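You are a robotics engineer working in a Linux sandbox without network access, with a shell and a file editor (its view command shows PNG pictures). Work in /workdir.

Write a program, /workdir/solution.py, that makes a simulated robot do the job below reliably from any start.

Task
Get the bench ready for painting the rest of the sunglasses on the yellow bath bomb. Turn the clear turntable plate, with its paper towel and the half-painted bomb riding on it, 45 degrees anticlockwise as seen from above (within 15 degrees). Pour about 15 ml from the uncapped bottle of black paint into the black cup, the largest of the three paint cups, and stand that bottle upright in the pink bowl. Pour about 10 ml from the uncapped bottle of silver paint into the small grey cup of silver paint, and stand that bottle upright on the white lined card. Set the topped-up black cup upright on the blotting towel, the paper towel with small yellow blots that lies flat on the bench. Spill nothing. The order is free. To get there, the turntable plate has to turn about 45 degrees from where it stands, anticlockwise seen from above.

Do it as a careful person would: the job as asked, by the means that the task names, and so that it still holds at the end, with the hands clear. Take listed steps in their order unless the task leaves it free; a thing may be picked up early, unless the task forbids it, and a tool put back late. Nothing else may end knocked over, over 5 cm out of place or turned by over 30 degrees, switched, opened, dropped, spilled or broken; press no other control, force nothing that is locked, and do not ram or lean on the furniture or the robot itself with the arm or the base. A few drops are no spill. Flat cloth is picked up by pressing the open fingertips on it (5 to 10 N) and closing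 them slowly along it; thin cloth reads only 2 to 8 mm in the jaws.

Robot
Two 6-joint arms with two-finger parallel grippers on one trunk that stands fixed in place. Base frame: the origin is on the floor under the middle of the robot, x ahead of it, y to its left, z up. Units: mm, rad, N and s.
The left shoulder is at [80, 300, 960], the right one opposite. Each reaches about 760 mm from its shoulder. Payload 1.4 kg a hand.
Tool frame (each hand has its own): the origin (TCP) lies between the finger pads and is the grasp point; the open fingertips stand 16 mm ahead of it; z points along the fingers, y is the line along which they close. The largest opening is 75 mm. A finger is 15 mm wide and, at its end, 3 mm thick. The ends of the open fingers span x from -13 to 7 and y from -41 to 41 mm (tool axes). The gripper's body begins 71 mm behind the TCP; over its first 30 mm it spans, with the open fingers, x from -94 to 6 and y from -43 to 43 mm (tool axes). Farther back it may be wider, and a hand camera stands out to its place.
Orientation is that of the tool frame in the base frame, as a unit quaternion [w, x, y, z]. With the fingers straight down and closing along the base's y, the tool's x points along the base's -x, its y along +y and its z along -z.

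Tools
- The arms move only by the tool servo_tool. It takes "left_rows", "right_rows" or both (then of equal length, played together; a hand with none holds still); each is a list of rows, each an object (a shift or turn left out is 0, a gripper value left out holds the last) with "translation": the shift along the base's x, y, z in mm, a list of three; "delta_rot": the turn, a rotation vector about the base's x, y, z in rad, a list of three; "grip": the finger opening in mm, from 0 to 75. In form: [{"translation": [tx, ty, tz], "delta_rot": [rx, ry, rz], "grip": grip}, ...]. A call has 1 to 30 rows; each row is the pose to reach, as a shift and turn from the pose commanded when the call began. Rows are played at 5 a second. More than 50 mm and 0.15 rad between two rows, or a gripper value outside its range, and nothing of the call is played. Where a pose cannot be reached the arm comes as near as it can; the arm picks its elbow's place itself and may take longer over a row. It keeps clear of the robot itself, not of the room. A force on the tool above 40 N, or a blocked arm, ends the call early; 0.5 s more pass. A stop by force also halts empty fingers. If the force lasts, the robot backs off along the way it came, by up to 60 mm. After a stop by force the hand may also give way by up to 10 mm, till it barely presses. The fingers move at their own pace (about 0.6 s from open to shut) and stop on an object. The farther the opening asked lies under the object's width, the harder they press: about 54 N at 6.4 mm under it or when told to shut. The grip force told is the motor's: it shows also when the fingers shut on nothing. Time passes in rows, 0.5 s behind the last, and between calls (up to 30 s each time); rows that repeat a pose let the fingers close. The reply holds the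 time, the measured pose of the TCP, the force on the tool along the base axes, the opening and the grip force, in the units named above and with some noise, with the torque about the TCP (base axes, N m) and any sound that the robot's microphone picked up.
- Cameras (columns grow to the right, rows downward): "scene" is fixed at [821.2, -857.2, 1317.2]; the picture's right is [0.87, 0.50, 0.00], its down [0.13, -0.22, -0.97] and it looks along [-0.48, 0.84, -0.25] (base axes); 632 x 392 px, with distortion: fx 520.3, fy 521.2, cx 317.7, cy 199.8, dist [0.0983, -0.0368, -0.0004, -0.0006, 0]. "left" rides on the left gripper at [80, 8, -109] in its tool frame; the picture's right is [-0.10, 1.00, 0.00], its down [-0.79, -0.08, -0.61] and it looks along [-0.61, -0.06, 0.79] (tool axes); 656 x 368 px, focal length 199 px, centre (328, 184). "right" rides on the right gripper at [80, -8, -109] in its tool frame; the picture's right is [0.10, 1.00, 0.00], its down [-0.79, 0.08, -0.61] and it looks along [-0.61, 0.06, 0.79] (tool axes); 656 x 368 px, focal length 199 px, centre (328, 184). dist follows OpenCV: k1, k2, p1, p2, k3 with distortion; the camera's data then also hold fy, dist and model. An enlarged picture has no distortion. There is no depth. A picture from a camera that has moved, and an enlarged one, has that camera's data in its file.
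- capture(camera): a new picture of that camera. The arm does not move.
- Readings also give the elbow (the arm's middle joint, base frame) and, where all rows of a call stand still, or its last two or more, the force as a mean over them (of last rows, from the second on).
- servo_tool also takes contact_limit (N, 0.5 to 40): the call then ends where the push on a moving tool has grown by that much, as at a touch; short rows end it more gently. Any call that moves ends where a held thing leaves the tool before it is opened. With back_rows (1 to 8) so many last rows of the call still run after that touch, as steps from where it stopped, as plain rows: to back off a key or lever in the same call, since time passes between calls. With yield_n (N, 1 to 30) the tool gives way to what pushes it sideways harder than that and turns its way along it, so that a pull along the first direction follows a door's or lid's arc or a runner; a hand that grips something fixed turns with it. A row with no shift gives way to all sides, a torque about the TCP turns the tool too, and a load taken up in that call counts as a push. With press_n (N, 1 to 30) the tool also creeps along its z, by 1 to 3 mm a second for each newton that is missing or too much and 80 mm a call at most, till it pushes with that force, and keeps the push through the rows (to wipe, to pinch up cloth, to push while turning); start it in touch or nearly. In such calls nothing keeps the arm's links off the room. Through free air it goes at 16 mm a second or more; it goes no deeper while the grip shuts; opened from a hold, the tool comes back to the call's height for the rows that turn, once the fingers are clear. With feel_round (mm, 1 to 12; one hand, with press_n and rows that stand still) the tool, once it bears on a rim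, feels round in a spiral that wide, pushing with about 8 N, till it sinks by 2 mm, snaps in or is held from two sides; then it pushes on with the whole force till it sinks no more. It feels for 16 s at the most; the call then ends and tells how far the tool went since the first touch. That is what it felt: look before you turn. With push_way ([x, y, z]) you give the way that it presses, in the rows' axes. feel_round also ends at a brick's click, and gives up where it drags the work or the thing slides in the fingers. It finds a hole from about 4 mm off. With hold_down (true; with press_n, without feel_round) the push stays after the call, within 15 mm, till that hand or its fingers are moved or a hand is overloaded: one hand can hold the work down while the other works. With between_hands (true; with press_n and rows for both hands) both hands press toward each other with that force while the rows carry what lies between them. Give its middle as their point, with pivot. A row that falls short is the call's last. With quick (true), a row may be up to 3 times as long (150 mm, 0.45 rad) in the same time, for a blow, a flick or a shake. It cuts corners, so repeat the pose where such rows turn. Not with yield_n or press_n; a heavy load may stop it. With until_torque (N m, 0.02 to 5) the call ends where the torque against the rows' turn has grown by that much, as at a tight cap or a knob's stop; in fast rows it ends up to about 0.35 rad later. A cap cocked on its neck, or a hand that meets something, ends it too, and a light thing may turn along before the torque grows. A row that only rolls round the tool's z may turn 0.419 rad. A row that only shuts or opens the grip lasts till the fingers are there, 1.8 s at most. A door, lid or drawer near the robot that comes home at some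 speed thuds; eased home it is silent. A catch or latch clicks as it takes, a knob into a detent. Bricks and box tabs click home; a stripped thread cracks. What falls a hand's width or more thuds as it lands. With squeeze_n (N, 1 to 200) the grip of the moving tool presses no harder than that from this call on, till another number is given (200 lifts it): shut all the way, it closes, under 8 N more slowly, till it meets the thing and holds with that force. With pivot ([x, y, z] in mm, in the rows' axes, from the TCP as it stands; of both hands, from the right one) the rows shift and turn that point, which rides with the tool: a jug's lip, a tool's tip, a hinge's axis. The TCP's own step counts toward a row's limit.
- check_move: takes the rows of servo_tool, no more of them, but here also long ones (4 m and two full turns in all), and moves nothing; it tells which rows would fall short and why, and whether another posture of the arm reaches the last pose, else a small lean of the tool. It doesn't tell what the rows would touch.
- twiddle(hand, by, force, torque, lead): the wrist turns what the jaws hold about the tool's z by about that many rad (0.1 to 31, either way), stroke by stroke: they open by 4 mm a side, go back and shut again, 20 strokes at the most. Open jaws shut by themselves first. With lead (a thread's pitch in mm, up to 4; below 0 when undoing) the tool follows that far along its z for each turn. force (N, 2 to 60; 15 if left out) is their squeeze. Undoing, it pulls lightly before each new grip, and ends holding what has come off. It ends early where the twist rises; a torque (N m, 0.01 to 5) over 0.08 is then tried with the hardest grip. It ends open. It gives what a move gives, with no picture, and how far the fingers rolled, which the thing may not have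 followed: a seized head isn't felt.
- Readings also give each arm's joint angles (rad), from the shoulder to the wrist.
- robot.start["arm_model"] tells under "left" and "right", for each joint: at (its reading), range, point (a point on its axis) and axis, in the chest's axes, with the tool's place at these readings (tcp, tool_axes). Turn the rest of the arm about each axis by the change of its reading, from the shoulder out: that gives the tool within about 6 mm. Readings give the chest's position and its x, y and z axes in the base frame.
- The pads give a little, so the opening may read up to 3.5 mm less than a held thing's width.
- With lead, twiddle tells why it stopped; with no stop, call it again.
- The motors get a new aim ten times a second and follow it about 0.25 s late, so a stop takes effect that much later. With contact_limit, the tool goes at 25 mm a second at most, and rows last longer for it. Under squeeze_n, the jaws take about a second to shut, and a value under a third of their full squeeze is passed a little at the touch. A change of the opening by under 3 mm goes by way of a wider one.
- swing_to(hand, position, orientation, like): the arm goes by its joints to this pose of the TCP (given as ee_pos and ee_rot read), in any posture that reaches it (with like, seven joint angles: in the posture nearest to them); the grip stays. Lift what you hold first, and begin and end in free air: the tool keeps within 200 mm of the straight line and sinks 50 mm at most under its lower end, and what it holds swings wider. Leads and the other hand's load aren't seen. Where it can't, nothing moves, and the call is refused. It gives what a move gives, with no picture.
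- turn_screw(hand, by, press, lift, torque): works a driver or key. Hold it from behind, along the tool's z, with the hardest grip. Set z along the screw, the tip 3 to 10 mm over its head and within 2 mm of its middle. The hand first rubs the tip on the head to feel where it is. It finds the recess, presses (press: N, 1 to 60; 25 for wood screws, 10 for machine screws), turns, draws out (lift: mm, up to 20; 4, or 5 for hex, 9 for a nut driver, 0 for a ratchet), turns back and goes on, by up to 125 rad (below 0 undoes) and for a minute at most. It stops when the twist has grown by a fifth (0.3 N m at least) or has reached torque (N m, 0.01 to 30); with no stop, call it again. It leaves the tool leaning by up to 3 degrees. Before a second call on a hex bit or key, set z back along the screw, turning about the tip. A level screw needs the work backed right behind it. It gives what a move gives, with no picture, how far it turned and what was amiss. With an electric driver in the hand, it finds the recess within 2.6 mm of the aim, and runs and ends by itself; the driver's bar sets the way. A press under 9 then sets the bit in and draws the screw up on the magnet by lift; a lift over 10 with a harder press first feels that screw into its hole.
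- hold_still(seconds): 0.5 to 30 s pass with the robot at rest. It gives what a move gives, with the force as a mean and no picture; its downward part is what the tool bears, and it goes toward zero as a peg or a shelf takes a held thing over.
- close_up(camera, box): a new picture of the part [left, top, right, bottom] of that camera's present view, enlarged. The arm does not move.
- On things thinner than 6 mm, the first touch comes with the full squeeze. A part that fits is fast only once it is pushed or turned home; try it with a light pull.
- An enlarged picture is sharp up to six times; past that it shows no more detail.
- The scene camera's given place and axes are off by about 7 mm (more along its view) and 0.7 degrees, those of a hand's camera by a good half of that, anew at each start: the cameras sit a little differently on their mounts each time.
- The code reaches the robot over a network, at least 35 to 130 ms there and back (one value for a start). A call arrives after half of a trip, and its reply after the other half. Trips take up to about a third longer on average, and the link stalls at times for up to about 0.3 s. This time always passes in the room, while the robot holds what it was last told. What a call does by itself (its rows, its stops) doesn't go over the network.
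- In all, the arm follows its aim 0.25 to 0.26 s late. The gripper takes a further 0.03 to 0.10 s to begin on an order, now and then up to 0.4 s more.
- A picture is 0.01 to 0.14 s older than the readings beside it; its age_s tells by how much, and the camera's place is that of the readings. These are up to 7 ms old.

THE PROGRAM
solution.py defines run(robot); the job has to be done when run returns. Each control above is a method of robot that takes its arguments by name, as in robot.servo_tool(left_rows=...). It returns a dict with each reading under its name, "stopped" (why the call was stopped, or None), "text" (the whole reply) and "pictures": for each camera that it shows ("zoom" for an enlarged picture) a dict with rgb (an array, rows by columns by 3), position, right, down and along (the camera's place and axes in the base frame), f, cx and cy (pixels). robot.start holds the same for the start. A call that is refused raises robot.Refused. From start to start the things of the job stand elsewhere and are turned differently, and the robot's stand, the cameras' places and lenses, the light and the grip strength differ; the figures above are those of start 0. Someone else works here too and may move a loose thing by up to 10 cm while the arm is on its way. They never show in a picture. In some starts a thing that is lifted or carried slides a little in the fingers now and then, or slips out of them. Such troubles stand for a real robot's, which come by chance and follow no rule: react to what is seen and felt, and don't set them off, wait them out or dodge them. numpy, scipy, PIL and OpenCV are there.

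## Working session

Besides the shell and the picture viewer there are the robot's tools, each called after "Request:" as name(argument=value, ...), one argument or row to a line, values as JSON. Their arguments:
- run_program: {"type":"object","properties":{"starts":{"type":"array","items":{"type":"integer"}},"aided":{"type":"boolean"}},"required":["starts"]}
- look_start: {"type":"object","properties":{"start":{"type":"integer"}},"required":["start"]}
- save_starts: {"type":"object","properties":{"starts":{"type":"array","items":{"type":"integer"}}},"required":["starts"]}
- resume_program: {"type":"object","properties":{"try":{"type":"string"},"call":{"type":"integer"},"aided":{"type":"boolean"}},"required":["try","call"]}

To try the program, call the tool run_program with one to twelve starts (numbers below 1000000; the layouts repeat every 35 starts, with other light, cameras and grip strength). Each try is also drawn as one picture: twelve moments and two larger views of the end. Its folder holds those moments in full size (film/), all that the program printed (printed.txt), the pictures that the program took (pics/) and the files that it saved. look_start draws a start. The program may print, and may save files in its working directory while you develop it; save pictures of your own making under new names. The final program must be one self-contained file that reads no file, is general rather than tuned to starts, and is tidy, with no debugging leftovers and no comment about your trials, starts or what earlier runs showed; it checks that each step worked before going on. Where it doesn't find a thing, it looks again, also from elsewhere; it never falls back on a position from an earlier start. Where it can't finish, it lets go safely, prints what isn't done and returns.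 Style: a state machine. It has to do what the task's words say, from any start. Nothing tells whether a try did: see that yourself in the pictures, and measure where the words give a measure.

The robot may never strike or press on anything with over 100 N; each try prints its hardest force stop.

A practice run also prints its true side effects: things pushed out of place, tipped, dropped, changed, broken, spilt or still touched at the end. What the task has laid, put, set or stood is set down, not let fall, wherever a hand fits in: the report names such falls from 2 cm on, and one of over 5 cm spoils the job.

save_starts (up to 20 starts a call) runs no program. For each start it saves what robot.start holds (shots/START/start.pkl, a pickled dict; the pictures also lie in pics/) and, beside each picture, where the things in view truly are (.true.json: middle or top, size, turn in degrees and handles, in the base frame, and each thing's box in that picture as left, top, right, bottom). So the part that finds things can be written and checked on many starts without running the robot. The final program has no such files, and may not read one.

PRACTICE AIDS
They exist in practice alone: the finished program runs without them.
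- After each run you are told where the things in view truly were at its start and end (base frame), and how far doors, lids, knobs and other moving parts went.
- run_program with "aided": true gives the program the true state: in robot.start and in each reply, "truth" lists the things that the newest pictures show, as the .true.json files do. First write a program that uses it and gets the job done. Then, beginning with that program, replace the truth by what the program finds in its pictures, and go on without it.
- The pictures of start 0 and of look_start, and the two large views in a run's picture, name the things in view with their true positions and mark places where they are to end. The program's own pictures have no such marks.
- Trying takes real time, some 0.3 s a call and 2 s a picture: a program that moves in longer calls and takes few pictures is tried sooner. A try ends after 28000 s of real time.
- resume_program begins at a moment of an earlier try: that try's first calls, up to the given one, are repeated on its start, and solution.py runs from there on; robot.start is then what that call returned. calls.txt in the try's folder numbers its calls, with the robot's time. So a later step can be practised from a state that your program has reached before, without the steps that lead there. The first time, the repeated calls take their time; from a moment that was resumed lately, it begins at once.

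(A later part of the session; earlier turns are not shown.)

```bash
sub(f,'self.reply[self.hand + "_width"]','self.link.reply[self.hand + "_width"]')
between(f,'    def rows(self, aims):','    def paced','''    def bulk(self, q):
        """The balls of the arm with its fingers as they are, and of its load."""
        if self.load is None:
            return self.balls(q, max(self.opening, self.width))
        return np.concatenate([self.balls(q, self.width), carry_balls(self.tool(q) @ self.hold, self.load.shape.balls)], -2)

    def rows(self, aims):
        return [{"translation": step[:3].tolist(), "delta_rot": step[3:].tolist(), "grip": float(self.opening)}
                for step in step_between(self.aim, np.array(aims))]

    def send(self, aims, **options):
        self.link.play({self: aims}, **options)

''')
between(f,'        reply = arms[0].robot.servo_tool','\n\ndef fingertips_in_camera','''        arms[0].link.play({arm: aims + aims[-1:] * (count - len(aims)) for arm, aims in zip(arms, calls)})
''')
sub(f,'    return np.sqrt(np.mean(fit.fun ** 2))\n','')
E
cat > src/p6_eyes.py <<'E'
# ---------------------------------------------------------------- keeping track of the bench

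SURVEY = np.array([[0.0, 0.05, -0.35, -0.1, 0.0, 0.0], [0.45, 0.42, -0.6, -0.1, -0.6, 1.7],
                   [-0.2, 0.5, -0.7, -0.1, -0.6, 2.0], [0.0, 0.75, -1.05, -0.4, -0.1, 1.2],
                   [-0.5, 0.2, -0.45, -0.1, 0.0, 0.3], [0.5, 0.45, -0.8, -0.1, 0.0, -0.5],
                   [0.2, 0.5, -0.7, -0.1, 0.6, -2.0], [-0.45, 0.42, -0.6, -0.1, 0.6, -1.7]])
# Name, shape, and how far ahead it is looked for.
SOUGHT = [("turntable", TURNTABLE, 900), ("blotting towel", BLOTTER, 900), ("pink bowl", BOWL, 690),
          ("card", CARD, 690), ("black cup", BLACK_CUP, 690), ("silver cup", SILVER_CUP, 690),
          ("black bottle", BOTTLE, 690), ("silver bottle", BOTTLE, 690), ("lid", LID, 690), ("other lid", LID, 690)]
LEAST_LIKENESS, LEAST_AGREEMENT, LEAST_FIT, LEAST_CLEARNESS, MOST_BARE = 0.4, 0.55, 0.55, 0.45, 0.3
FARTHEST_MOVE = 130.0
MOST_LOOKS = 5


class Bench:
    """The robot's two arms, its cameras, and what these have shown of the bench."""

    def __init__(self, robot):
        self.link = Link(robot)
        self.arms = [Arm(self.link, hand) for hand in HANDS]
        self.things = {}
        self.doubted = []
        self.map = self.scene_pose = self.planner = None

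    def other(self, arm):
        return self.arms[1 - self.arms.index(arm)]

    def standing(self, *left_out):
        return self.planner.others(*left_out, *(arm.load for arm in self.arms))

    def go(self, arm, posture):
        arm.follow(self.planner.route(arm, posture, self.other(arm)), LOADED if arm.load else FAST)

    def park(self, arm):
        if np.abs(arm.joints - PARKED).max() > 0.1:
            self.go(arm, PARKED)

    def survey(self, swing):
        """Maps the bench top and calibrates the arms, from postures swung aside so far. Returns the views taken."""
        arms = self.arms
        follow_together(arms, [arm.solve(straight(arm.pose, shift(0, 0, max(1030 - arm.pose[2, 3], 0)) @ arm.pose))
                               for arm in arms])
        shots, close_ups, readings = [[], []], [[], []], {}
        for k, posture in enumerate(SURVEY + [swing, 0, 0, 0, 0, 0]):
            follow_together(arms, [joint_line(arm.joints, posture) for arm in arms])
            views = [View(self.link.picture(camera)) for camera in [*HANDS] + ["scene"] * (k == 0)]
            readings.update((view, [arm.read_joints for arm in arms]) for view in views)
            for arm, view, taken, enlarged in zip(arms, views, shots, close_ups):
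                taken.append((arm.read_joints, view))
                if k in (1, 2, 6):
                    enlarged.append(View(self.link.enlarged(arm.hand, FINGERTIP_BOX)))
        follow_together(arms, [joint_line(arm.joints, PARKED) for arm in arms])
        views = list(readings)
        register(views)
        calibrate(arms, [fingertips_in_camera(v, arm.width) for v, arm in zip(close_ups, arms)], shots, views)
        self.scene_pose = views[2].pose
        views = [view for view in views if view.located]
        for view in views:
            for arm, q in zip(arms, readings[view]):
                for part in arm_parts(arm.base, q + arm.offset, arm.width, arm.mount):
                    view.hide(part)
        self.map = BenchMap(views)
        return views

    def find_things(self, views):
        found = {}
        for name, shape, ahead in SOUGHT:
            pose, fit = search(shape, views, (300, -780), (ahead, 680), found.values())
            if fit > LEAST_LIKENESS:
                found[name] = Thing(name, shape, refine(shape, views, pose)[0])
            elif shape is not LID:
                raise Trouble(f"the {name} was not found")
        black, silver = found["black bottle"], found["silver bottle"]
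        if paint_darkness(black, views) < paint_darkness(silver, views):
            black.pose, silver.pose = silver.pose, black.pose
        self.things = found
        self.planner = Planner(list(found.values()), find_clutter(views, found.values()))

    def hide_arms(self, view):
        for arm in self.arms:
            for part in arm.parts():
                view.hide(part)
            if arm.load:
                view.cover(view.free, carry(arm.pose @ arm.hold, arm.load.shape.skin()))

    def doubt(self, thing):
        if thing not in self.doubted and not thing.lost:
            self.doubted.append(thing)

    def view(self, arm=None):
        """A picture from the arm's camera, or else the scene camera, placed on the map.
        It corrects the arm's pose, and casts doubt on things whose place it shows bare."""
        view = View(self.link.picture(arm.hand if arm else "scene"), arm.pose @ arm.mount if arm else self.scene_pose)
        self.hide_arms(view)
        self.map.locate(view)
        if view.located:
            if arm:
                arm.saw_from(view.pose)
            for thing in self.standing():
                if bare_share(thing, view) > MOST_BARE:
                    self.doubt(thing)
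        return view

    def watch(self, *arms):
        """Makes sure through the given cameras that nothing has moved. Returns the last view."""
        views = [self.view(arm) for arm in arms]
        if self.doubted:
            raise Moved(f"the {self.doubted[0].name} does not show where it was")
        return views[-1]

    def watch_all(self):
        self.watch(None, *self.arms)

    def close_up(self, arm, view, points):
        """An enlarged picture of the points, from where the arm has just taken the view."""
        pixels = view.project(points)
        low, high = pixels.min(0), pixels.max(0)
        size = np.clip(1.25 * ((high - low) / view.size).max(), 1 / 6, 1) * view.size
        corner = np.clip((low + high - size) / 2, 0, view.size - size)
        box = np.r_[corner, corner + size].round().astype(int).tolist()
        close = View(self.link.enlarged(arm.hand, box), view.pose)
        close.bench_tone = view.bench_tone
        self.hide_arms(close)
        return close

    def looks(self, arm, thing, near):
        """Looks for the thing from one lookout after another, and yields the close-ups in which it is found."""
        views = []
        for posture in itertools.islice(self.planner.lookouts(arm, thing, near), MOST_LOOKS):
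            try:
                self.go(arm, posture)
            except NoRoom:
                continue
            view = self.view(arm)
            if not view.located:
                continue
            views.append(view)
            taken = [other for other in self.standing(thing)
                     if not (other.shape.floor or thing.shape.floor or other in self.doubted)]
            pose, fit = search(thing.shape, views, thing.place[:2] - FARTHEST_MOVE, thing.place[:2] + FARTHEST_MOVE,
                               taken, thing.place[2])
            close = self.close_up(arm, view, carry(pose, thing.shape.skin()))
            pose, agreement = refine(thing.shape, [close], pose)
            if fit > LEAST_LIKENESS and agreement > LEAST_AGREEMENT:
                thing.pose, thing.lost = pose, False
                self.doubted = [other for other in self.doubted if other is not thing]
                yield close

    def inspect(self, arm, thing, near=None):
        """Finds the thing anew."""
        if next(self.looks(arm, thing, arm.joints if near is None else near), None) is None:
            thing.lost = True
            self.doubted = [other for other in self.doubted if other is not thing]
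            raise Trouble(f"the {thing.name} was not found standing")

    def gauge(self, arm, cup, near):
        """Finds the cup anew, and returns how much paint it holds."""
        for close in self.looks(arm, cup, near):
            level, clearness = paint_level(cup, close, 5.0)
            if clearness > LEAST_CLEARNESS:
                return millilitres(cup, level)
        raise Trouble(f"the paint in the {cup.name} could not be seen")

    def sight(self, arm, thing):
        """Corrects the place of a thing that stands right before the fingers."""
        close = self.close_up(arm, self.watch(arm), carry(thing.pose, thing.shape.skin()))
        pose, fit = fit_edges(thing.shape, close, thing.pose, STANDING)
        if fit < LEAST_FIT or norm((pose - thing.pose)[:2, 3]) > 8:
            self.doubt(thing)
            raise Moved(f"the {thing.name} does not show before the fingers")
        thing.pose[:2, 3] = pose[:2, 3]

    def check_load(self, arm):
        """Looks at how the load sits in the fingers. Returns whether it has slid."""
        shape = arm.load.shape
        view = self.watch(arm)
        held = arm.pose @ arm.hold
        pose, fit = fit_edges(shape, self.close_up(arm, view, carry(held, shape.skin())), held, HELD)
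        if fit < LEAST_FIT or not arm.is_holding():
            raise Trouble(f"the {arm.load.name} does not show in the fingers")
        change = step_between(np.eye(4), np.linalg.inv(held) @ pose)
        slid = abs(change[2]) > 1.5 or abs(change[0]) > 4 or norm(change[3:]) > 3 * DEG
        if slid:
            arm.hold = np.linalg.inv(arm.pose) @ pose
        return slid


E
cat > src/p7_job.py <<'E'
# ---------------------------------------------------------------- the job

PLATE_TURN, PLATE_SLACK = 45 * DEG, 6 * DEG
EARLY_ONSET, ML_A_RADIAN, ML_SLACK, POUR_SECONDS = 81 * DEG, 3.2 / DEG, 1.3, 5.0
MOST_TROUBLES = 6


class State(enum.Enum):
    SURVEY, CHOOSE, TURN, PICK, POUR, PLACE, PUT_BACK, RECOVER, FINISH, DONE = range(10)


@dataclass(eq=False)
class Dose:
    """Paint to be poured. The onset is the tilt at which the full bottle is taken to begin pouring."""
    cup: Thing
    wanted: float
    before: float = None
    poured: float = 0.0
    onset: float = EARLY_ONSET
    last_tilt: float = None

    @property
    def done(self):
        return self.poured > self.wanted - ML_SLACK

    def note(self, in_cup):
        if self.before is None:
            self.before = in_cup
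        self.poured = in_cup - self.before
        if self.last_tilt:
            self.onset = min(self.last_tilt - self.poured / ML_A_RADIAN, self.onset + 2 * DEG)
            self.last_tilt = None


@dataclass(eq=False)
class Errand:
    """A thing to be stood on its goal, after its dose is poured, and after the dose that it waits for."""
    thing: Thing
    goal: Thing
    dose: Dose = None
    waits_for: Dose = None
    troubles: float = 0.0

    @property
    def ready(self):
        return self.waits_for is None or self.waits_for.done

    def undone(self):
        left = []
        if self.dose and not self.dose.done:
            left.append(f"the {self.dose.cup.name} has had {self.dose.poured:.0f} of {self.dose.wanted:.0f} ml")
        offset = carry(np.linalg.inv(self.goal.pose), self.thing.place[None])[0, :2]
        sides = self.goal.shape.sides
        on_goal = all(np.abs(offset) < np.array(sides) / 2 - self.thing.shape.wall[0][0]) if sides else norm(offset) < 20
        if self.thing.lost or not on_goal:
            left.append(f"the {self.thing.name} does not stand on the {self.goal.name}")
        return left


class PlateErrand:
    ready = True

    def __init__(self, plate):
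        self.thing, self.wanted, self.troubles = plate, yaw(plate.pose) + PLATE_TURN, 0.0

    @property
    def missing(self):
        return wrapped(self.wanted - yaw(self.thing.pose))

    def undone(self):
        if -2 * PLATE_SLACK < self.missing < PLATE_SLACK:
            return []
        return [f"the plate has turned by {(PLATE_TURN - self.missing) / DEG:.0f} degrees"]


def cheapest(options, what):
    """The option with the least cost, which stands first in each, without that cost."""
    cost, *choice = min(options, key=lambda option: option[0])
    if not np.isfinite(cost):
        raise NoRoom(f"there is no room to {what}")
    return choice


class Job:
    """The state machine. Each state has a method of its name, which returns the next state."""

    def __init__(self, robot):
        self.bench = Bench(robot)
        self.troubles = (Trouble, robot.Refused)
        self.errands = []
        self.errand = self.arm = None
        self.surveys = 0

    def run(self):
        state = State.SURVEY
        while state is not State.DONE:
            try:
                state = getattr(self, state.name.lower())()
            except self.troubles as trouble:
                print(f"{state.name}: {trouble}")
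                state = self.after(trouble)

    def after(self, trouble):
        if not self.errands:
            return State.SURVEY if self.surveys < 3 else State.FINISH
        self.errand.troubles += 0.5 if isinstance(trouble, Moved) else 1
        return State.RECOVER if self.errand.troubles < 2 * MOST_TROUBLES else State.FINISH

    def use(self, arm):
        self.bench.park(self.bench.other(arm))
        self.arm = arm

    def survey(self):
        self.surveys += 1
        self.bench.find_things(self.bench.survey(swing=(0.0, 0.2, -0.2)[self.surveys - 1]))
        things = self.bench.things
        black_paint = Dose(things["black cup"], 15.0)
        self.errands = [PlateErrand(things["turntable"]),
                        Errand(things["silver bottle"], things["card"], Dose(things["silver cup"], 10.0)),
                        Errand(things["black bottle"], things["pink bowl"], black_paint),
                        Errand(things["black cup"], things["blotting towel"], waits_for=black_paint)]
        self.errand, self.arm = self.errands[0], self.bench.arms[0]
        return State.CHOOSE

    def choose(self):
        self.bench.park(self.arm)
        self.bench.watch_all()
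        left = [e for e in self.errands if e.undone() and e.ready and e.troubles < MOST_TROUBLES]
        if not left:
            return State.FINISH
        self.errand = min(left, key=lambda errand: errand.troubles // 2)
        return State.TURN if isinstance(self.errand, PlateErrand) else State.PICK

    def turn(self):
        """Pushes the plate round by its bare side, with the fingers shut."""
        bench, plate, angle = self.bench, self.errand.thing, self.errand.missing
        if angle < 0:
            raise Trouble("the plate has turned too far")
        orientation, arm = cheapest([(*bench.planner.pushes(arm, plate, angle), arm) for arm in bench.arms],
                                    "push the plate")
        self.use(arm)
        arc = pushing_pose(plate, np.linspace(-PLATE_RUN_UP, angle, 31), orientation)
        arm.grip(0.0, squeeze_n=20.0)
        bench.go(arm, arm.solve(shift(0, 0, 50) @ arc[0]))
        bench.watch(arm)
        arm.move(shift(0, 0, 5) @ arc[0])
        for k in (0, 10, 20):
            bench.view(arm)
            arm.settle(arc[k])
            arm.follow(arm.solve(arc[k:k + 11]), GENTLE, keep_lead=True)
        arm.move(arc[-5], shift(0, 0, 50) @ arc[-5], keep_lead=True)
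        plate.pose = plate.pose @ turn("z", angle)
        bench.inspect(arm, plate)
        if self.errand.undone():
            raise Trouble(self.errand.undone()[0])
        return State.CHOOSE

    def ways_to_pick(self, arm):
        """For each grip, the cost of the whole errand, the arm, the grip, and the thing's pose for it."""
        planner, thing, dose = self.bench.planner, self.errand.thing, self.errand.dose
        grips = HANDLING[thing.shape].grips
        costs, poses = planner.stands(arm, thing, grips, [thing.place])
        costs += planner.stands(arm, thing, grips, *planner.free_spots(thing, self.errand.goal))[0]
        possible = np.isfinite(costs)
        if dose and not dose.done and possible.any():
            costs[possible] += planner.pours(arm, thing, dose.cup, grips[possible])[0]
        return list(zip(costs, itertools.repeat(arm), grips, poses))

    def pick(self):
        bench, thing = self.bench, self.errand.thing
        handling = HANDLING[thing.shape]
        if thing.lost:
            bench.inspect(self.arm, thing)
        arm, grip, thing.pose = cheapest(sum(map(self.ways_to_pick, bench.arms), []), f"handle the {thing.name}")
        self.use(arm)
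        arm.grip(handling.opening)
        bench.go(arm, arm.solve(thing.pose @ handling.way_in[0] @ grip))
        bench.sight(arm, thing)
        for way in handling.way_in[1:]:
            arm.move(thing.pose @ way @ grip, keep_lead=True)
            bench.sight(arm, thing)
            arm.settle(thing.pose @ way @ grip)
        arm.grip(0.0, squeeze_n=handling.squeeze)
        bench.view(arm)
        arm.load, arm.hold = thing, np.linalg.inv(arm.pose) @ thing.pose
        arm.hold[1, 3] = 0
        bench.check_load(arm)
        arm.move(shift(0, 0, 15) @ arm.pose, speed=GENTLE, keep_lead=True)
        bench.check_load(arm)
        return self.with_load()

    def with_load(self):
        if self.errand.troubles >= MOST_TROUBLES:
            return State.PUT_BACK
        return State.POUR if self.errand.dose and not self.errand.dose.done else State.PLACE

    def way_to_pour(self):
        """The best way to pour with the bottle as it is held: a function from tilts to tool poses."""
        arm, cup = self.arm, self.errand.dose.cup
        (heading, spin), = cheapest(zip(*self.bench.planner.pours(arm, arm.load, cup, [np.linalg.inv(arm.hold)])),
                                    f"pour into the {cup.name}")
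        return lambda tilt: pouring_pose(cup, heading, spin, tilt) @ np.linalg.inv(arm.hold)

    def pour(self):
        """Measures the paint in the cup, and pours one more portion if that is too little."""
        bench, arm, dose = self.bench, self.arm, self.errand.dose
        dose.note(bench.gauge(arm, dose.cup, arm.solve(self.way_to_pour()(FIRST_TILT))))
        if dose.done:
            return State.PLACE
        tool_at = self.way_to_pour()

        def tilt_to(tilt, speed):
            arm.follow(arm.solve(tool_at(np.linspace(lean(arm.pose @ arm.hold), tilt, 30))), speed, keep_lead=True)

        bench.go(arm, arm.solve(tool_at(FIRST_TILT)))
        slid = bench.check_load(arm)
        arm.settle(tool_at(FIRST_TILT), within=3.0)
        try:
            tilt_to(SAFE_TILT, STEADY)
            if bench.check_load(arm) or slid:
                dose.onset = min(dose.onset - DEG, EARLY_ONSET)
            arm.settle(tool_at(SAFE_TILT))
            tilt_to(EARLY_ONSET - 3 * DEG, GENTLE)
            bench.watch_all()
            tilt_to(min(dose.onset + dose.wanted / ML_A_RADIAN, MOST_TILT), GENTLE)
            bench.link.wait(POUR_SECONDS)
            bench.view(arm)
            dose.last_tilt = lean(arm.pose @ arm.hold)
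        finally:
            tilt_to(FIRST_TILT, STEADY)
        if dose.last_tilt > MOST_TILT - 3 * DEG:
            raise Trouble(f"too little paint comes out of the {arm.load.name}")
        return State.POUR

    def way_to_stand(self, spots, extra):
        arm = self.arm
        return cheapest(zip(*self.bench.planner.stands(arm, arm.load, [np.linalg.inv(arm.hold)], spots, extra)),
                        f"set down the {arm.load.name}")[0]

    def place(self):
        bench, arm, thing, goal = self.bench, self.arm, self.errand.thing, self.errand.goal
        pose = self.way_to_stand(*bench.planner.free_spots(thing, goal))
        bench.inspect(arm, goal, arm.solve(shift(0, 0, 100) @ pose @ np.linalg.inv(arm.hold)))
        self.set_down(self.way_to_stand(*bench.planner.free_spots(thing, goal)))
        if self.errand.undone():
            raise Trouble(self.errand.undone()[0])
        return State.CHOOSE

    def put_back(self):
        self.set_down(self.way_to_stand([self.arm.load.place], 0.0))
        return State.CHOOSE

    def set_down(self, pose):
        """Stands the load at the pose, lets go, and looks whether it stands."""
        bench, arm, thing = self.bench, self.arm, self.arm.load
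        handling = HANDLING[thing.shape]

        def tool_at(height):
            return shift(0, 0, height) @ pose @ np.linalg.inv(arm.hold)

        bench.go(arm, arm.solve(tool_at(handling.lift)))
        bench.watch(None, bench.other(arm))
        bench.check_load(arm)
        arm.move(tool_at(12))
        bench.check_load(arm)
        arm.settle(tool_at(7))
        arm.move(tool_at(-2.5), speed=GENTLE / 2, keep_lead=True)
        arm.grip(handling.opening)
        arm.load, thing.pose = None, pose
        grip = np.linalg.inv(pose) @ arm.pose
        arm.move(*(pose @ handling.way_in[-2::-1] @ grip), keep_lead=True)
        bench.inspect(arm, thing)

    def recover(self):
        """Takes stock after a trouble: what is still held, and where the doubted things are."""
        bench, arm = self.bench, self.arm
        bench.link.wait(0.5)
        if arm.load and not arm.is_holding():
            arm.load.pose = shift(*(arm.pose @ arm.hold)[:2, 3], BENCH)
            bench.doubt(arm.load)
            arm.load = None
            arm.grip(OPEN)
        while bench.doubted:
            thing = bench.doubted[0]
            if arm.load is None:
                self.use(min(bench.arms, key=lambda arm: norm(arm.base[:3, 3] - thing.place)))
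            bench.inspect(self.arm, thing)
        return self.with_load() if arm.load else State.CHOOSE

    def finish(self):
        left = [line for errand in self.errands for line in errand.undone()]
        if not self.errands:
            print("Not done: nothing was touched, as the bench could not be made out.")
        else:
            print("Not done: " + "; ".join(left) + "." if left else "The bench is ready for painting.")
        return State.DONE


def run(robot):
    Job(robot).run()
E
python3 - <<'E'
def sub(f,a,b,n=1):
    s=open(f).read();assert s.count(a)>=1,(f,a);open(f,'w').write(s.replace(a,b) if n==0 else s.replace(a,b,n))
sub('/workdir/src/p3_find.py','''    pose: np.ndarray

    @property
    def place''','''    pose: np.ndarray
    lost: bool = False

    @property
    def place''')
sub('/workdir/src/p3_find.py','''Returns the pose, the share of the shown outline that
    agrees, and how many whole outlines' worth agree."""''','''Returns the pose, and the share of the shown outline that agrees."""''')
sub('/workdir/src/p3_find.py','return pose, agree / max(shown, 1), agree / len(points)','return pose, agree / max(shown, 0.6 * len(points))')
sub('/workdir/src/p4_plan.py','def stands(self, arm, thing, spots, grips, extra=0.0):','def stands(self, arm, thing, grips, spots, extra=0.0):')
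sub('/workdir/src/p5_arm.py','FAST, STEADY, GENTLE = 190.0, 90.0, 40.0','FAST, LOADED, STEADY, GENTLE = 190.0, 130.0, 90.0, 40.0')
sub('/workdir/src/p5_arm.py','''    def tool(self, q):''','''    def is_holding(self):
        return abs(self.width - HANDLING[self.load.shape].width) < 10

    def tool(self, q):''')
E
cat > /workdir/dev/ed.py <<'E'
import os;os.chdir('/workdir/src')
def F(f): import glob;return glob.glob(f+'*')[0]
def sub(f,a,b,n=1):
    f=F(f);s=open(f).read();assert s.count(a)>=1,(f,a);open(f,'w').write(s.replace(a,b) if n==0 else s.replace(a,b,n))
def between(f,a,z,b):
    f=F(f);s=open(f).read();i=s.index(a);j=s.index(z,i) if z else len(s);open(f,'w').write(s[:i]+b+s[j:])
E
cat > /workdir/dev/trace.py <<'E'

# ---- dev tracing
np.set_printoptions(precision=1,suppress=True,linewidth=220)
_TR=[];_D=[]
_TN={'turntable':'turntable plate','blotting towel':'blotting paper towel','pink bowl':'pink weighing bowl','card':'batch card','black cup':'black paint cup','silver cup':'silver paint cup','black bottle':'black paint bottle','silver bottle':'silver paint bottle'}
def _t(*a):
    c=[l[2]['clock'] for l in ROBOT.log[-8:] if 'clock' in l[2]]
    _TR.append('%d %s '%(len(ROBOT.log)-1,c[-1] if c else '')+' '.join('%.2f'%x if isinstance(x,(float,np.floating)) else str(x) for x in a))
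def _tru(name):
    t=ROBOT.__dict__.get('truth',{}).get(_TN.get(name))
    return '' if not t else 'TRUE %s %s'%(t['centre'],t.get('now',t.get('tilt')))
def _wrap(owner,name,after,before=None):
    f=owner[name] if isinstance(owner,dict) else getattr(owner,name)
    def g(*a,**k):
        b=before(*a,**k) if before else None
        r=f(*a,**k)
        if after: after(r,*a,**k) if b is None else after(r,b,*a,**k)
        return r
    owner.__setitem__(name,g) if isinstance(owner,dict) else setattr(owner,name,g)
def _keep(tag,B,arm,v):
    _D.append(dict(tag=tag,call=len(ROBOT.log)-1,hand=arm and arm.hand,f=v.f,centre=v.centre,pose=v.pose,expected=v.expected,located=v.located,bench_tone=v.bench_tone,free=np.packbits(v.free>.99),
      tool=arm and arm.pose,hold=arm and arm.hold,load=arm and arm.load and arm.load.name,width=arm and arm.width,mount=arm and arm.mount,things={n:t.pose.copy() for n,t in B.things.items()},held=[a.load.name for a in B.arms if a.load],truth=dict(ROBOT.__dict__.get('truth',{}))))
def _view(v,B,arm=None):
    _keep('view',B,arm,v)
    _t('view',arm and arm.hand,v.located,step_between(v.expected,v.pose)/[1,1,1,DEG,DEG,DEG],{t.name:round(float(s),2) for t in B.standing() for s in [bare_share(t,v)] if s>.1 and v.located} or '',
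       *(['held',carry(arm.pose@arm.hold,[[0,0,arm.load.shape.height/2]])[0],lean(arm.pose@arm.hold)/DEG,_tru(arm.load.name),'w',arm.width] if arm and arm.load else []))
_wrap(Bench,'view',_view)
_wrap(Bench,'close_up',lambda v,B,arm,*a:_keep('close',B,arm,v))
_G=globals()
_wrap(_G,'search',lambda r,*a,**k:_t('  search',r[0][:2,3],yaw(r[0])/DEG,r[1]))
_wrap(_G,'refine',lambda r,*a,**k:_t('  refine',r[0][:2,3],yaw(r[0])/DEG,r[1]))
_wrap(_G,'fit_edges',lambda r,s,v,p,sp,*a:_t('  edges','held' if sp is HELD else 'stand',step_between(np.eye(4),np.linalg.inv(p)@r[0])/[1,1,1,DEG,DEG,DEG],r[1]))
_wrap(_G,'paint_level',lambda r,c,*a:_t('  level',r[0],r[1],'ml',millilitres(c,r[0])))
_wrap(Dose,'note',lambda r,b,d,x:(_t('DOSE',d.cup.name,d.poured,'at',b[0]/DEG,'onset',d.onset/DEG),print('dose',d.cup.name,round(d.poured,1),round(b[0]/DEG,1))),lambda d,x:[d.last_tilt or 0.])
_wrap(Arm,'settle',lambda r,b,a,g,**k:_t('  settle',b[0]/[1,1,1,DEG,DEG,DEG],'->',step_between(a.pose,g)/[1,1,1,DEG,DEG,DEG]),lambda a,g,**k:[step_between(a.pose,g)])
_wrap(Arm,'grip',lambda r,a,o,**k:_t('  grip',o,'w',a.width,'f',a.link.reply[a.hand+'_gripper_force'],'z',a.pose[2,3]))
_wrap(Bench,'inspect',lambda r,B,a,t,*x:_t('INSPECTED',t.name,t.place,yaw(t.pose)/DEG,_tru(t.name)))
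_wrap(Bench,'go',lambda r,B,a,q:_t('  went',a.hand,a.pose[:3,3],np.round(q,2).tolist()))
for _s in State:
    if _s is not State.DONE: _wrap(Job,_s.name.lower(),None,lambda j,_s=_s:_t('==',_s.name,j.errand and j.errand.thing.name))
_wrap(Job,'after',None,lambda j,t,*a:_t('!!',repr(t)))
def run(robot):
    j=Job(robot)
    try: j.run()
    finally:
        import pickle
        open('trace.txt','w').write('\n'.join(_TR)+'\n')
        B=j.bench;pickle.dump((_D,B.map and B.map.texture,B.planner and B.planner.clutter<0,[(a.base,a.usual_offset,a.mount) for a in B.arms]),open('D.pkl','wb'))
        print('clock',B.link.reply['clock'],'pics',len(_D))
E
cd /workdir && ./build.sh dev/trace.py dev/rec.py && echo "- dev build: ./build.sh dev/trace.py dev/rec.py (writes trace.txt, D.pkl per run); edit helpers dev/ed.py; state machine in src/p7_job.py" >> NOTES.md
```

```text
1756 solution.py
```

Request:
run_program(
  starts=[0,1,10],
  aided=true,
)

```text
start 0: the program did not end by itself; ended at 15230 s after 9885 calls; force stops 0; side effects: none; picture: runs/008_start0/film.png
truly, at the start (base frame, mm): turntable plate middle [772.0, -29.0, 916.0], turned to 0.0 degrees (shut 0.0, open 360.0); black paint bottle middle [505.0, 194.0, 951.0], turned 179.0 degrees; black paint cup middle [445.0, 93.0, 918.0], turned 84.0 degrees; pink weighing bowl middle [381.0, 242.0, 926.0], turned -107.0 degrees; silver paint bottle middle [493.0, -187.0, 951.0], turned -129.0 degrees; silver paint cup middle [490.0, -26.0, 914.0], turned -169.0 degrees; batch card middle [371.0, -124.0, 901.0], turned 177.0 degrees; blotting paper towel middle [719.0, 149.0, 900.0], its own corners [[605.0, 225.0, 900.0], [605.0, 75.0, 900.0], [833.0, 74.0, 900.0], [833.0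, 224.0, 900.0]], 100% lying open; lid middle [500.0, 360.0, 907.0], turned -90.0 degrees; lid middle [500.0, -320.0, 907.0], turned -90.0 degrees; stirring stick middle [670.0, 265.0, 901.0], turned -12.0 degrees; blue mould plunger middle [640.0, -445.0, 932.0], turned -90.0 degrees; unpainted bath bomb middle [670.0, 485.0, 935.0], turned -145.0 degrees; mint green paintbrush middle [637.0, 55.0, 904.0], turned -12.0 degrees
truly, at the end (base frame, mm): turntable plate middle [772.0, -29.0, 916.0], turned to 0.0 degrees (shut 0.0, open 360.0); black paint bottle middle [505.0, 194.0, 951.0], turned 179.0 degrees; black paint cup middle [445.0, 93.0, 918.0], turned 84.0 degrees; pink weighing bowl middle [381.0, 242.0, 926.0], turned -107.0 degrees; silver paint bottle middle [493.0, -187.0, 951.0], turned -129.0 degrees; silver paint cup middle [490.0, -26.0, 914.0], turned -169.0 degrees; batch card middle [371.0, -124.0, 901.0], turned 177.0 degrees; blotting paper towel middle [719.0, 149.0, 900.0], its own corners [[605.0, 225.0, 900.0], [605.0, 75.0, 900.0], [833.0, 74.0, 900.0], [833.0, 224.0, 900.0]], 100% lying open; lid middle [500.0, -320.0, 907.0], turned -90.0 degrees; lid middle [500.0, 360.0, 907.0], turned -90.0 degrees; blue mould sleeve middle [700.0, -340.0, 937.0], turned -90.0 degrees; blue mould plunger middle [640.0, -445.0, 932.0], turned -90.0 degrees; mint green paintbrush middle [637.0, 55.0, 904.0], turned -12.0 degrees; sprayed paper towel middle [762.0, -32.0, 918.0], its own corners [[652.0, -21.0, 915.0], [726.0, -136.0, 915.0], [872.0, -43.0, 918.0], [798.0, 73.0, 919.0]], 100% lying open; half-painted bath bomb middle [766.0, -28.0, 936.0], turned -90.0 degrees; turntable middle [772.0, -29.0, 905.0], turned -59.0 degrees
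truly, parts that move: turntable plate turns from 0 (shut) to 360 (open) degrees: 0 at the start, 0 to 0 on the way, 0 at the end; kitchen scale tare button slides from 0 (shut) to 2 (open) mm: -0 at the start, -0 to -0 on the way, -0 at the end
CHOOSE: the silver bottle does not show where it was
CHOOSE: the silver bottle does not show where it was
CHOOSE: the turntable does not show where it was
CHOOSE: the turntable does not show where it was
CHOOSE: the turntable does not show where it was
CHOOSE: the turntable does not show where it was
CHOOSE: the turntable does not show where it was

start 1: the program ran to its end; ended at 537 s after 424 calls; force stops 0; side effects: none; picture: runs/008_start1/film.png
truly, at the start (base frame, mm): turntable plate middle [772.0, -429.0, 916.0], turned to 0.0 degrees (shut 0.0, open 360.0); black paint bottle middle [540.0, -204.0, 951.0], turned -141.0 degrees; black paint cup middle [472.0, -347.0, 918.0], turned 11.0 degrees; pink weighing bowl middle [354.0, -220.0, 926.0], turned 108.0 degrees; silver paint bottle middle [420.0, -564.0, 951.0], turned -135.0 degrees; silver paint cup middle [468.0, -467.0, 914.0], turned -44.0 degrees; batch card middle [399.0, -655.0, 901.0], turned 162.0 degrees; blotting paper towel middle [719.0, -251.0, 900.0], its own corners [[605.0, -175.0, 900.0], [605.0, -325.0, 900.0], [833.0, -326.0, 900.0], [833.0, -176.0, 900.0]], 100% lying open; round bath bomb middle [665.0, 315.0, 947.0], turned -90.0 degrees; finished bath bomb middle [665.0, 195.0, 935.0], turned -148.0 degrees; lid middle [500.0, -720.0, 907.0], turned -90.0 degrees; lid middle [500.0, -40.0, 907.0], turned -90.0 degrees; blue cleaning cloth middle [651.0, 491.0, 903.0], its own corners [[564.0, 578.0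, 903.0], [564.0, 413.0, 904.0], [728.0, 410.0, 908.0], [729.0, 573.0, 903.0]], 100% lying open; mint green paintbrush middle [637.0, -345.0, 904.0], turned -12.0 degrees; unpainted bath bomb middle [670.0, 85.0, 935.0], turned -145.0 degrees
truly, at the end (base frame, mm): turntable plate middle [772.0, -429.0, 916.0], turned to 0.0 degrees (shut 0.0, open 360.0); black paint bottle middle [540.0, -204.0, 951.0], turned -141.0 degrees; black paint cup middle [472.0, -347.0, 918.0], turned 11.0 degrees; pink weighing bowl middle [354.0, -220.0, 926.0], turned 108.0 degrees; silver paint bottle middle [420.0, -564.0, 951.0], turned -135.0 degrees; silver paint cup middle [468.0, -467.0, 914.0], turned -44.0 degrees; batch card middle [399.0, -655.0, 901.0], turned 162.0 degrees; blotting paper towel middle [719.0, -251.0, 900.0], its own corners [[605.0, -175.0, 900.0], [605.0, -325.0, 900.0], [833.0, -326.0, 900.0], [833.0, -176.0, 900.0]], 100% lying open; lid middle [500.0, -40.0, 907.0], turned -90.0 degrees; mint green paintbrush middle [637.0, -345.0, 904.0], turned -12.0 degrees; round bath bomb middle [665.0, 315.0, 947.0], turned -90.0 degrees
truly, parts that move: turntable plate turns from 0 (shut) to 360 (open) degrees: 0 at the start, 0 to 0 on the way, 0 at the end
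CHOOSE: the blotting towel does not show where it was
CHOOSE: the blotting towel does not show where it was
CHOOSE: the blotting towel does not show where it was
CHOOSE: the blotting towel does not show where it was
CHOOSE: the blotting towel does not show where it was
CHOOSE: the blotting towel does not show where it was
CHOOSE: the blotting towel does not show where it was
CHOOSE: the blotting towel does not show where it was
CHOOSE: the blotting towel does not show where it was
CHOOSE: the blotting towel does not show where it was
CHOOSE: the blotting towel does not show where it was
CHOOSE: the blotting towel does not show where it was
CHOOSE: the blotting towel does not show where it was
CHOOSE: the blotting towel does not show where it was
CHOOSE: the blotting towel does not show where it was
CHOOSE: the blotting towel does not show where it was
CHOOSE: the blotting towel does not show where it was
CHOOSE: the blotting towel does not show where it was
CHOOSE: the blotting towel does not show where it was
CHOOSE: the blotting towel does not show where it was
CHOOSE: the blotting towel does not show where it was
CHOOSE: the blotting towel does not show where it was
CHOOSE: the blotting towel does not show where it was
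CHOOSE: the blotting towel does not show where it was
Not done: the plate has turned by 0 degrees; the silver cup has had 0 of 10 ml; the silver bottle does not stand on the card; the black cup has had 0 of 15 ml; the black bottle does not stand on the pink bowl; the black cup does not stand on the blotting towel.
clock 535.8 pics 254
real s 1042 cpu 134

start 10: the program ran to its end; ended at 1022 s after 719 calls; force stops 0; side effects: none; picture: runs/008_start10/film.png
truly, at the start (base frame, mm): turntable plate middle [822.0, 21.0, 916.0], turned to 0.0 degrees (shut 0.0, open 360.0); black paint bottle middle [495.0, 366.0, 951.0], turned 47.0 degrees; black paint cup middle [563.0, 209.0, 918.0], turned 8.0 degrees; pink weighing bowl middle [407.0, 233.0, 926.0], turned -151.0 degrees; silver paint bottle middle [520.0, -190.0, 951.0], turned 111.0 degrees; silver paint cup middle [425.0, 25.0, 914.0], turned 101.0 degrees; batch card middle [481.0, -114.0, 901.0], turned 174.0 degrees; blotting paper towel middle [769.0, 199.0, 900.0], its own corners [[655.0, 275.0, 900.0], [655.0, 125.0, 900.0], [883.0, 124.0, 900.0], [883.0, 274.0, 900.0]], 100% lying open; lid middle [550.0, -270.0, 907.0], turned -90.0 degrees; lid middle [550.0, 410.0, 907.0], turned -90.0 degrees; blue mould plunger middle [690.0, -395.0, 932.0], turned -90.0 degrees; stirring stick middle [720.0, 315.0, 901.0], turned -12.0 degrees; blue mould sleeve middle [750.0, -290.0, 937.0], turned -90.0 degrees
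truly, at the end (base frame, mm): turntable plate middle [822.0, 21.0, 916.0], turned to 0.0 degrees (shut 0.0, open 360.0); black paint bottle middle [495.0, 366.0, 951.0], turned 47.0 degrees; black paint cup middle [563.0, 209.0, 918.0], turned 8.0 degrees; pink weighing bowl middle [407.0, 233.0, 926.0], turned -151.0 degrees; silver paint bottle middle [520.0, -190.0, 951.0], turned 111.0 degrees; silver paint cup middle [425.0, 25.0, 914.0], turned 101.0 degrees; batch card middle [481.0, -114.0, 901.0], turned 174.0 degrees; blotting paper towel middle [769.0, 199.0, 900.0], its own corners [[655.0, 275.0, 900.0], [655.0, 125.0, 900.0], [883.0, 124.0, 900.0], [883.0, 274.0, 900.0]], 100% lying open; lid middle [550.0, -270.0, 907.0], turned -90.0 degrees; lid middle [550.0, 410.0, 907.0], turned -90.0 degrees
truly, parts that move: turntable plate turns from 0 (shut) to 360 (open) degrees: 0 at the start, 0 to 0 on the way, 0 at the end; kitchen scale tare button slides from 0 (shut) to 2 (open) mm: -0 at the start, -0 to -0 on the way, -0 at the end
CHOOSE: the blotting towel does not show where it was
CHOOSE: the turntable does not show where it was
CHOOSE: the turntable does not show where it was
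CHOOSE: the turntable does not show where it was
CHOOSE: the turntable does not show where it was
CHOOSE: the turntable does not show where it was
CHOOSE: the turntable does not show where it was
CHOOSE: the turntable does not show where it was
CHOOSE: the turntable does not show where it was
CHOOSE: the turntable does not show where it was
CHOOSE: the turntable does not show where it was
CHOOSE: the turntable does not show where it was
CHOOSE: the turntable does not show where it was
CHOOSE: the turntable does not show where it was
CHOOSE: the turntable does not show where it was
CHOOSE: the turntable does not show where it was
CHOOSE: the turntable does not show where it was
CHOOSE: the turntable does not show where it was
CHOOSE: the turntable does not show where it was
CHOOSE: the turntable does not show where it was
CHOOSE: the turntable does not show where it was
CHOOSE: the turntable does not show where it was
CHOOSE: the turntable does not show where it was
CHOOSE: the turntable does not show where it was
Not done: the plate has turned by 0 degrees; the silver cup has had 0 of 10 ml; the silver bottle does not stand on the card; the black cup has had 0 of 15 ml; the black bottle does not stand on the pink bowl; the black cup does not stand on the blotting towel.
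clock 1020.9 pics 412
real s 1822 cpu 217
```

```bash
cd /workdir && df -h . | tail -1; du -sh runs/008*; ls runs/008_start0 | head; sed -n 30,130p runs/008_start0/calls.txt | cut -c1-100 | awk '{printf "%s | ", $0} END {print ""}' | cut -c1-2500; tail -5 runs/008_start0/calls.txt | cut -c1-200; sed -n 20,75p runs/008_start10/trace.txt
```

```text
/dev/vda        252G  4.2G   77G   6% /
1.6G	runs/008_start0
104M	runs/008_start1
182M	runs/008_start10
calls.txt
film
film.png
pics
printed.txt
solution.py
30 30.8 s servo_tool | 31 30.9 s capture | 32 30.9 s capture | 33 35.7 s servo_tool | 34 50.8 s capture | 35 51.3 s capture | 36 51.8 s capture | 37 53.2 s hold_still | 38 56.5 s servo_tool | 39 56.5 s capture | 40 57.0 s close_up | 41 59.8 s servo_tool | 42 59.8 s capture | 43 60.3 s close_up | 44 63.1 s servo_tool | 45 67.0 s servo_tool | 46 67.0 s capture | 47 67.6 s close_up | 48 70.4 s servo_tool | 49 70.5 s capture | 50 71.0 s close_up | 51 73.8 s servo_tool | 52 77.1 s servo_tool | 53 77.1 s capture | 54 77.6 s close_up | 55 80.4 s servo_tool | 56 80.5 s capture | 57 81.0 s close_up | 58 83.8 s servo_tool | 59 87.5 s servo_tool | 60 87.5 s capture | 61 88.1 s close_up | 62 90.9 s servo_tool | 63 90.9 s capture | 64 91.4 s close_up | 65 94.3 s servo_tool | 66 97.5 s servo_tool | 67 97.6 s capture | 68 98.2 s close_up | 69 101.2 s servo_tool | 70 104.5 s servo_tool | 71 104.5 s capture | 72 105.1 s close_up | 73 108.4 s servo_tool | 74 111.3 s servo_tool | 75 111.4 s capture | 76 112.0 s close_up | 77 114.6 s servo_tool | 78 117.8 s servo_tool | 79 117.8 s capture | 80 118.3 s close_up | 81 121.4 s servo_tool | 82 124.6 s servo_tool | 83 124.6 s capture | 84 125.2 s close_up | 85 128.4 s servo_tool | 86 132.1 s servo_tool | 87 132.2 s capture | 88 132.8 s close_up |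 89 135.2 s servo_tool | 90 135.2 s capture | 91 135.8 s close_up | 92 138.2 s servo_tool | 93 138.2 s capture | 94 138.7 s close_up | 95 141.6 s servo_tool | 96 144.8 s servo_tool | 97 144.9 s capture | 98 145.4 s close_up | 99 148.7 s servo_tool | 100 151.9 s servo_tool | 101 152.0 s capture | 102 152.5 s close_up | 103 155.7 s servo_tool | 104 158.4 s servo_tool | 105 158.5 s capture | 106 159.0 s close_up | 107 161.6 s servo_tool | 108 164.7 s servo_tool | 109 164.8 s capture | 110 165.2 s close_up | 111 168.2 s servo_tool | 112 171.5 s servo_tool | 113 171.5 s capture | 114 172.0 s close_up | 115 175.2 s servo_tool | 116 178.9 s servo_tool | 117 178.9 s capture | 118 179.5 s close_up | 119 181.8 s servo_tool | 120 181.8 s capture | 121 182.3 s close_up | 122 184.7 s servo_tool | 123 184.8 s capture | 124 185.2 s close_up | 125 188.0 s servo_tool | 126 191.3 s servo_tool | 127 191.3 s capture | 128 191.8 s close_up | 129 195.0 s servo_tool | 130 198.2 s servo_tool | 
9881 15222.8 s servo_tool
9882 15226.1 s servo_tool
9883 15226.2 s capture
9884 15226.8 s close_up
9885 15229.8 s servo_tool
33 36.7   search [552.5 412.5] 0.00 0.84
33 36.7   refine [551.5 412.8] 0.00 0.88
33 36.7 == CHOOSE turntable
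34 36.7 view None True [-0.1 -0.1  0.2 -0.  -0.  -0. ] {'turntable': 0.27, 'blotting towel': 0.39, 'black bottle': 0.39, 'silver bottle': 0.18, 'other lid': 0.2}
35 36.7 view left True [-2.4  0.1 -0.6 -0.  -0.1 -0.1] {'turntable': 0.33, 'blotting towel': 0.3}
36 36.7 view right True [-2.2  0.6 -1.4  0.1 -0.  -0.1] {'blotting towel': 0.22, 'black bottle': 0.18, 'other lid': 0.18}
36 36.7 !! Moved('the blotting towel does not show where it was')
36 36.7 == RECOVER turntable
38 57.6   went left [ 597.8  244.3 1034.5] [-0.1, 0.65, -0.68, -0.66, -0.05, -0.05]
39 57.6 view left True [ 2.4  0.9 -2.4  0.   0.3  0.3] {'turntable': 0.13, 'blotting towel': 0.21}
39 57.6   search [774.1 203.1] 0.00 0.74
40 57.6   refine [772.3 201.1] -0.15 0.89
40 57.6 INSPECTED blotting towel [772.3 201.1 900. ] -0.15 TRUE [769.0, 199.0, 900.0] None
41 61.0   went left [ 503.1  363.9 1070. ] [0.14, 0.25, -0.27, -0.67, 0.02, 0.03]
42 61.0 view left True [-1.1 -1.7 -0.1 -0.1  0.  -0.3] {'turntable': 0.19, 'blotting towel': 0.15}
42 61.0   search [496.8 368.5] 0.00 0.69
43 61.0   refine [496.6 368.3] -0.00 0.96
43 61.0 INSPECTED black bottle [496.6 368.3 900. ] -0.00 TRUE [495.0, 366.0, 951.0] 0
44 65.1   went left [ 501.7   60.2 1055.6] [-0.44, 0.53, -0.58, -0.59, -0.28, -0.33]
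45 65.1 view left True [ 1.4  1.1  0.1  0.3 -0.2  0.4] {'blotting towel': 0.65, 'silver bottle': 0.29}
45 65.1   search [826.4  19.8] 30.00 0.62
46 65.1   refine [823.7  19.9] 32.76 0.68
46 65.1 INSPECTED turntable [823.7  19.9 900. ] 32.76 TRUE [822.0, 21.0, 916.0] 0.0
47 68.8   went left [ 596.7  238.7 1034. ] [-0.1, 0.65, -0.68, -0.66, -0.05, -0.05]
48 68.8 view left True [-0.1 -1.9 -0.1 -0.2  0.2 -0.6] {'turntable': 0.19, 'blotting towel': 0.25}
48 68.8   search [770.3 199.1] 0.00 0.70
49 68.8   refine [772.4 200.9] -0.15 0.93
49 68.8 INSPECTED blotting towel [772.4 200.9 900. ] -0.15 TRUE [769.0, 199.0, 900.0] None
49 68.8 == CHOOSE turntable
50 73.2   went left [ 256.8  300.6 1126. ] [0.0, -0.45, 0.05, -0.15, 0.0, 0.0]
51 73.2 view None True [-0.1 -0.1  0.2 -0.  -0.  -0. ] {'turntable': 0.33, 'blotting towel': 0.47, 'black bottle': 0.4, 'silver bottle': 0.19, 'other lid': 0.27}
52 73.2 view left True [-2.5  0.4 -1.3 -0.  -0.5  0.2] {'turntable': 0.34, 'blotting towel': 0.31, 'silver bottle': 0.2}
53 73.2 view right True [-0.2 -0.   0.5 -0.  -0.1 -0.1] {'blotting towel': 0.71, 'black bottle': 0.24, 'other lid': 0.37}
53 73.2 !! Moved('the turntable does not show where it was')
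53 73.2 == RECOVER turntable
55 79.6   went left [ 500.5   60.2 1052.5] [-0.45, 0.53, -0.58, -0.59, -0.27, -0.33]
56 79.6 view left True [ 1.8 -0.2 -1.8  0.4  0.3  0.4] {'turntable': 0.21, 'blotting towel': 0.67, 'card': 0.29, 'silver cup': 0.12, 'silver bottle': 0.37, 'lid': 0.22}
56 79.6   search [825.7  21.9] 35.00 0.60
57 79.6   refine [823.6  20. ] 32.78 0.64
57 79.6 INSPECTED turntable [823.6  20.  900. ] 32.78 TRUE [822.0, 21.0, 916.0] 0.0
58 83.3   went left [ 593.6  238.2 1035.4] [-0.1, 0.65, -0.68, -0.66, -0.05, -0.05]
59 83.3 view left True [-0.  -3.  -0.8 -0.2  0.2 -0.6] {'turntable': 0.3, 'blotting towel': 0.38}
59 83.3   search [774.4 202.9] 0.00 0.69
60 83.3   refine [772.3 201. ] -0.13 0.93
60 83.3 INSPECTED blotting towel [772.3 201.  900. ] -0.13 TRUE [769.0, 199.0, 900.0] None
61 86.8   went left [ 506.5  363.  1070.3] [0.14, 0.26, -0.27, -0.67, 0.02, 0.03]
62 86.8 view left True [-0.9  0.4 -0.  -0.1 -0.   0.1] {'turntable': 0.19, 'blotting towel': 0.15}
62 86.8   search [497.1 368.8] 0.00 0.65
63 86.8   refine [496.6 368.2] 0.00 0.96
63 86.8 INSPECTED black bottle [496.6 368.2 900. ] 0.00 TRUE [495.0, 366.0, 951.0] 0
64 89.6   went left [ 485.4  398.9 1062.5] [0.24, 0.2, -0.17, -0.71, -0.04, -0.05]
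65 89.6 view left True [-0.7  0.2  0.3  0.   0.   0.2] {'turntable': 0.39, 'blotting towel': 0.64}
65 89.6   search [551.5 412.8] 0.00 0.81
66 89.6   refine [552.  412.5] 0.00 1.00
66 89.6 INSPECTED other lid [552.  412.5 900. ] 0.00 
67 93.3   went left [ 256.4  302.2 1126.4] [0.0, -0.45, 0.05, -0.15, 0.0, 0.0]
```

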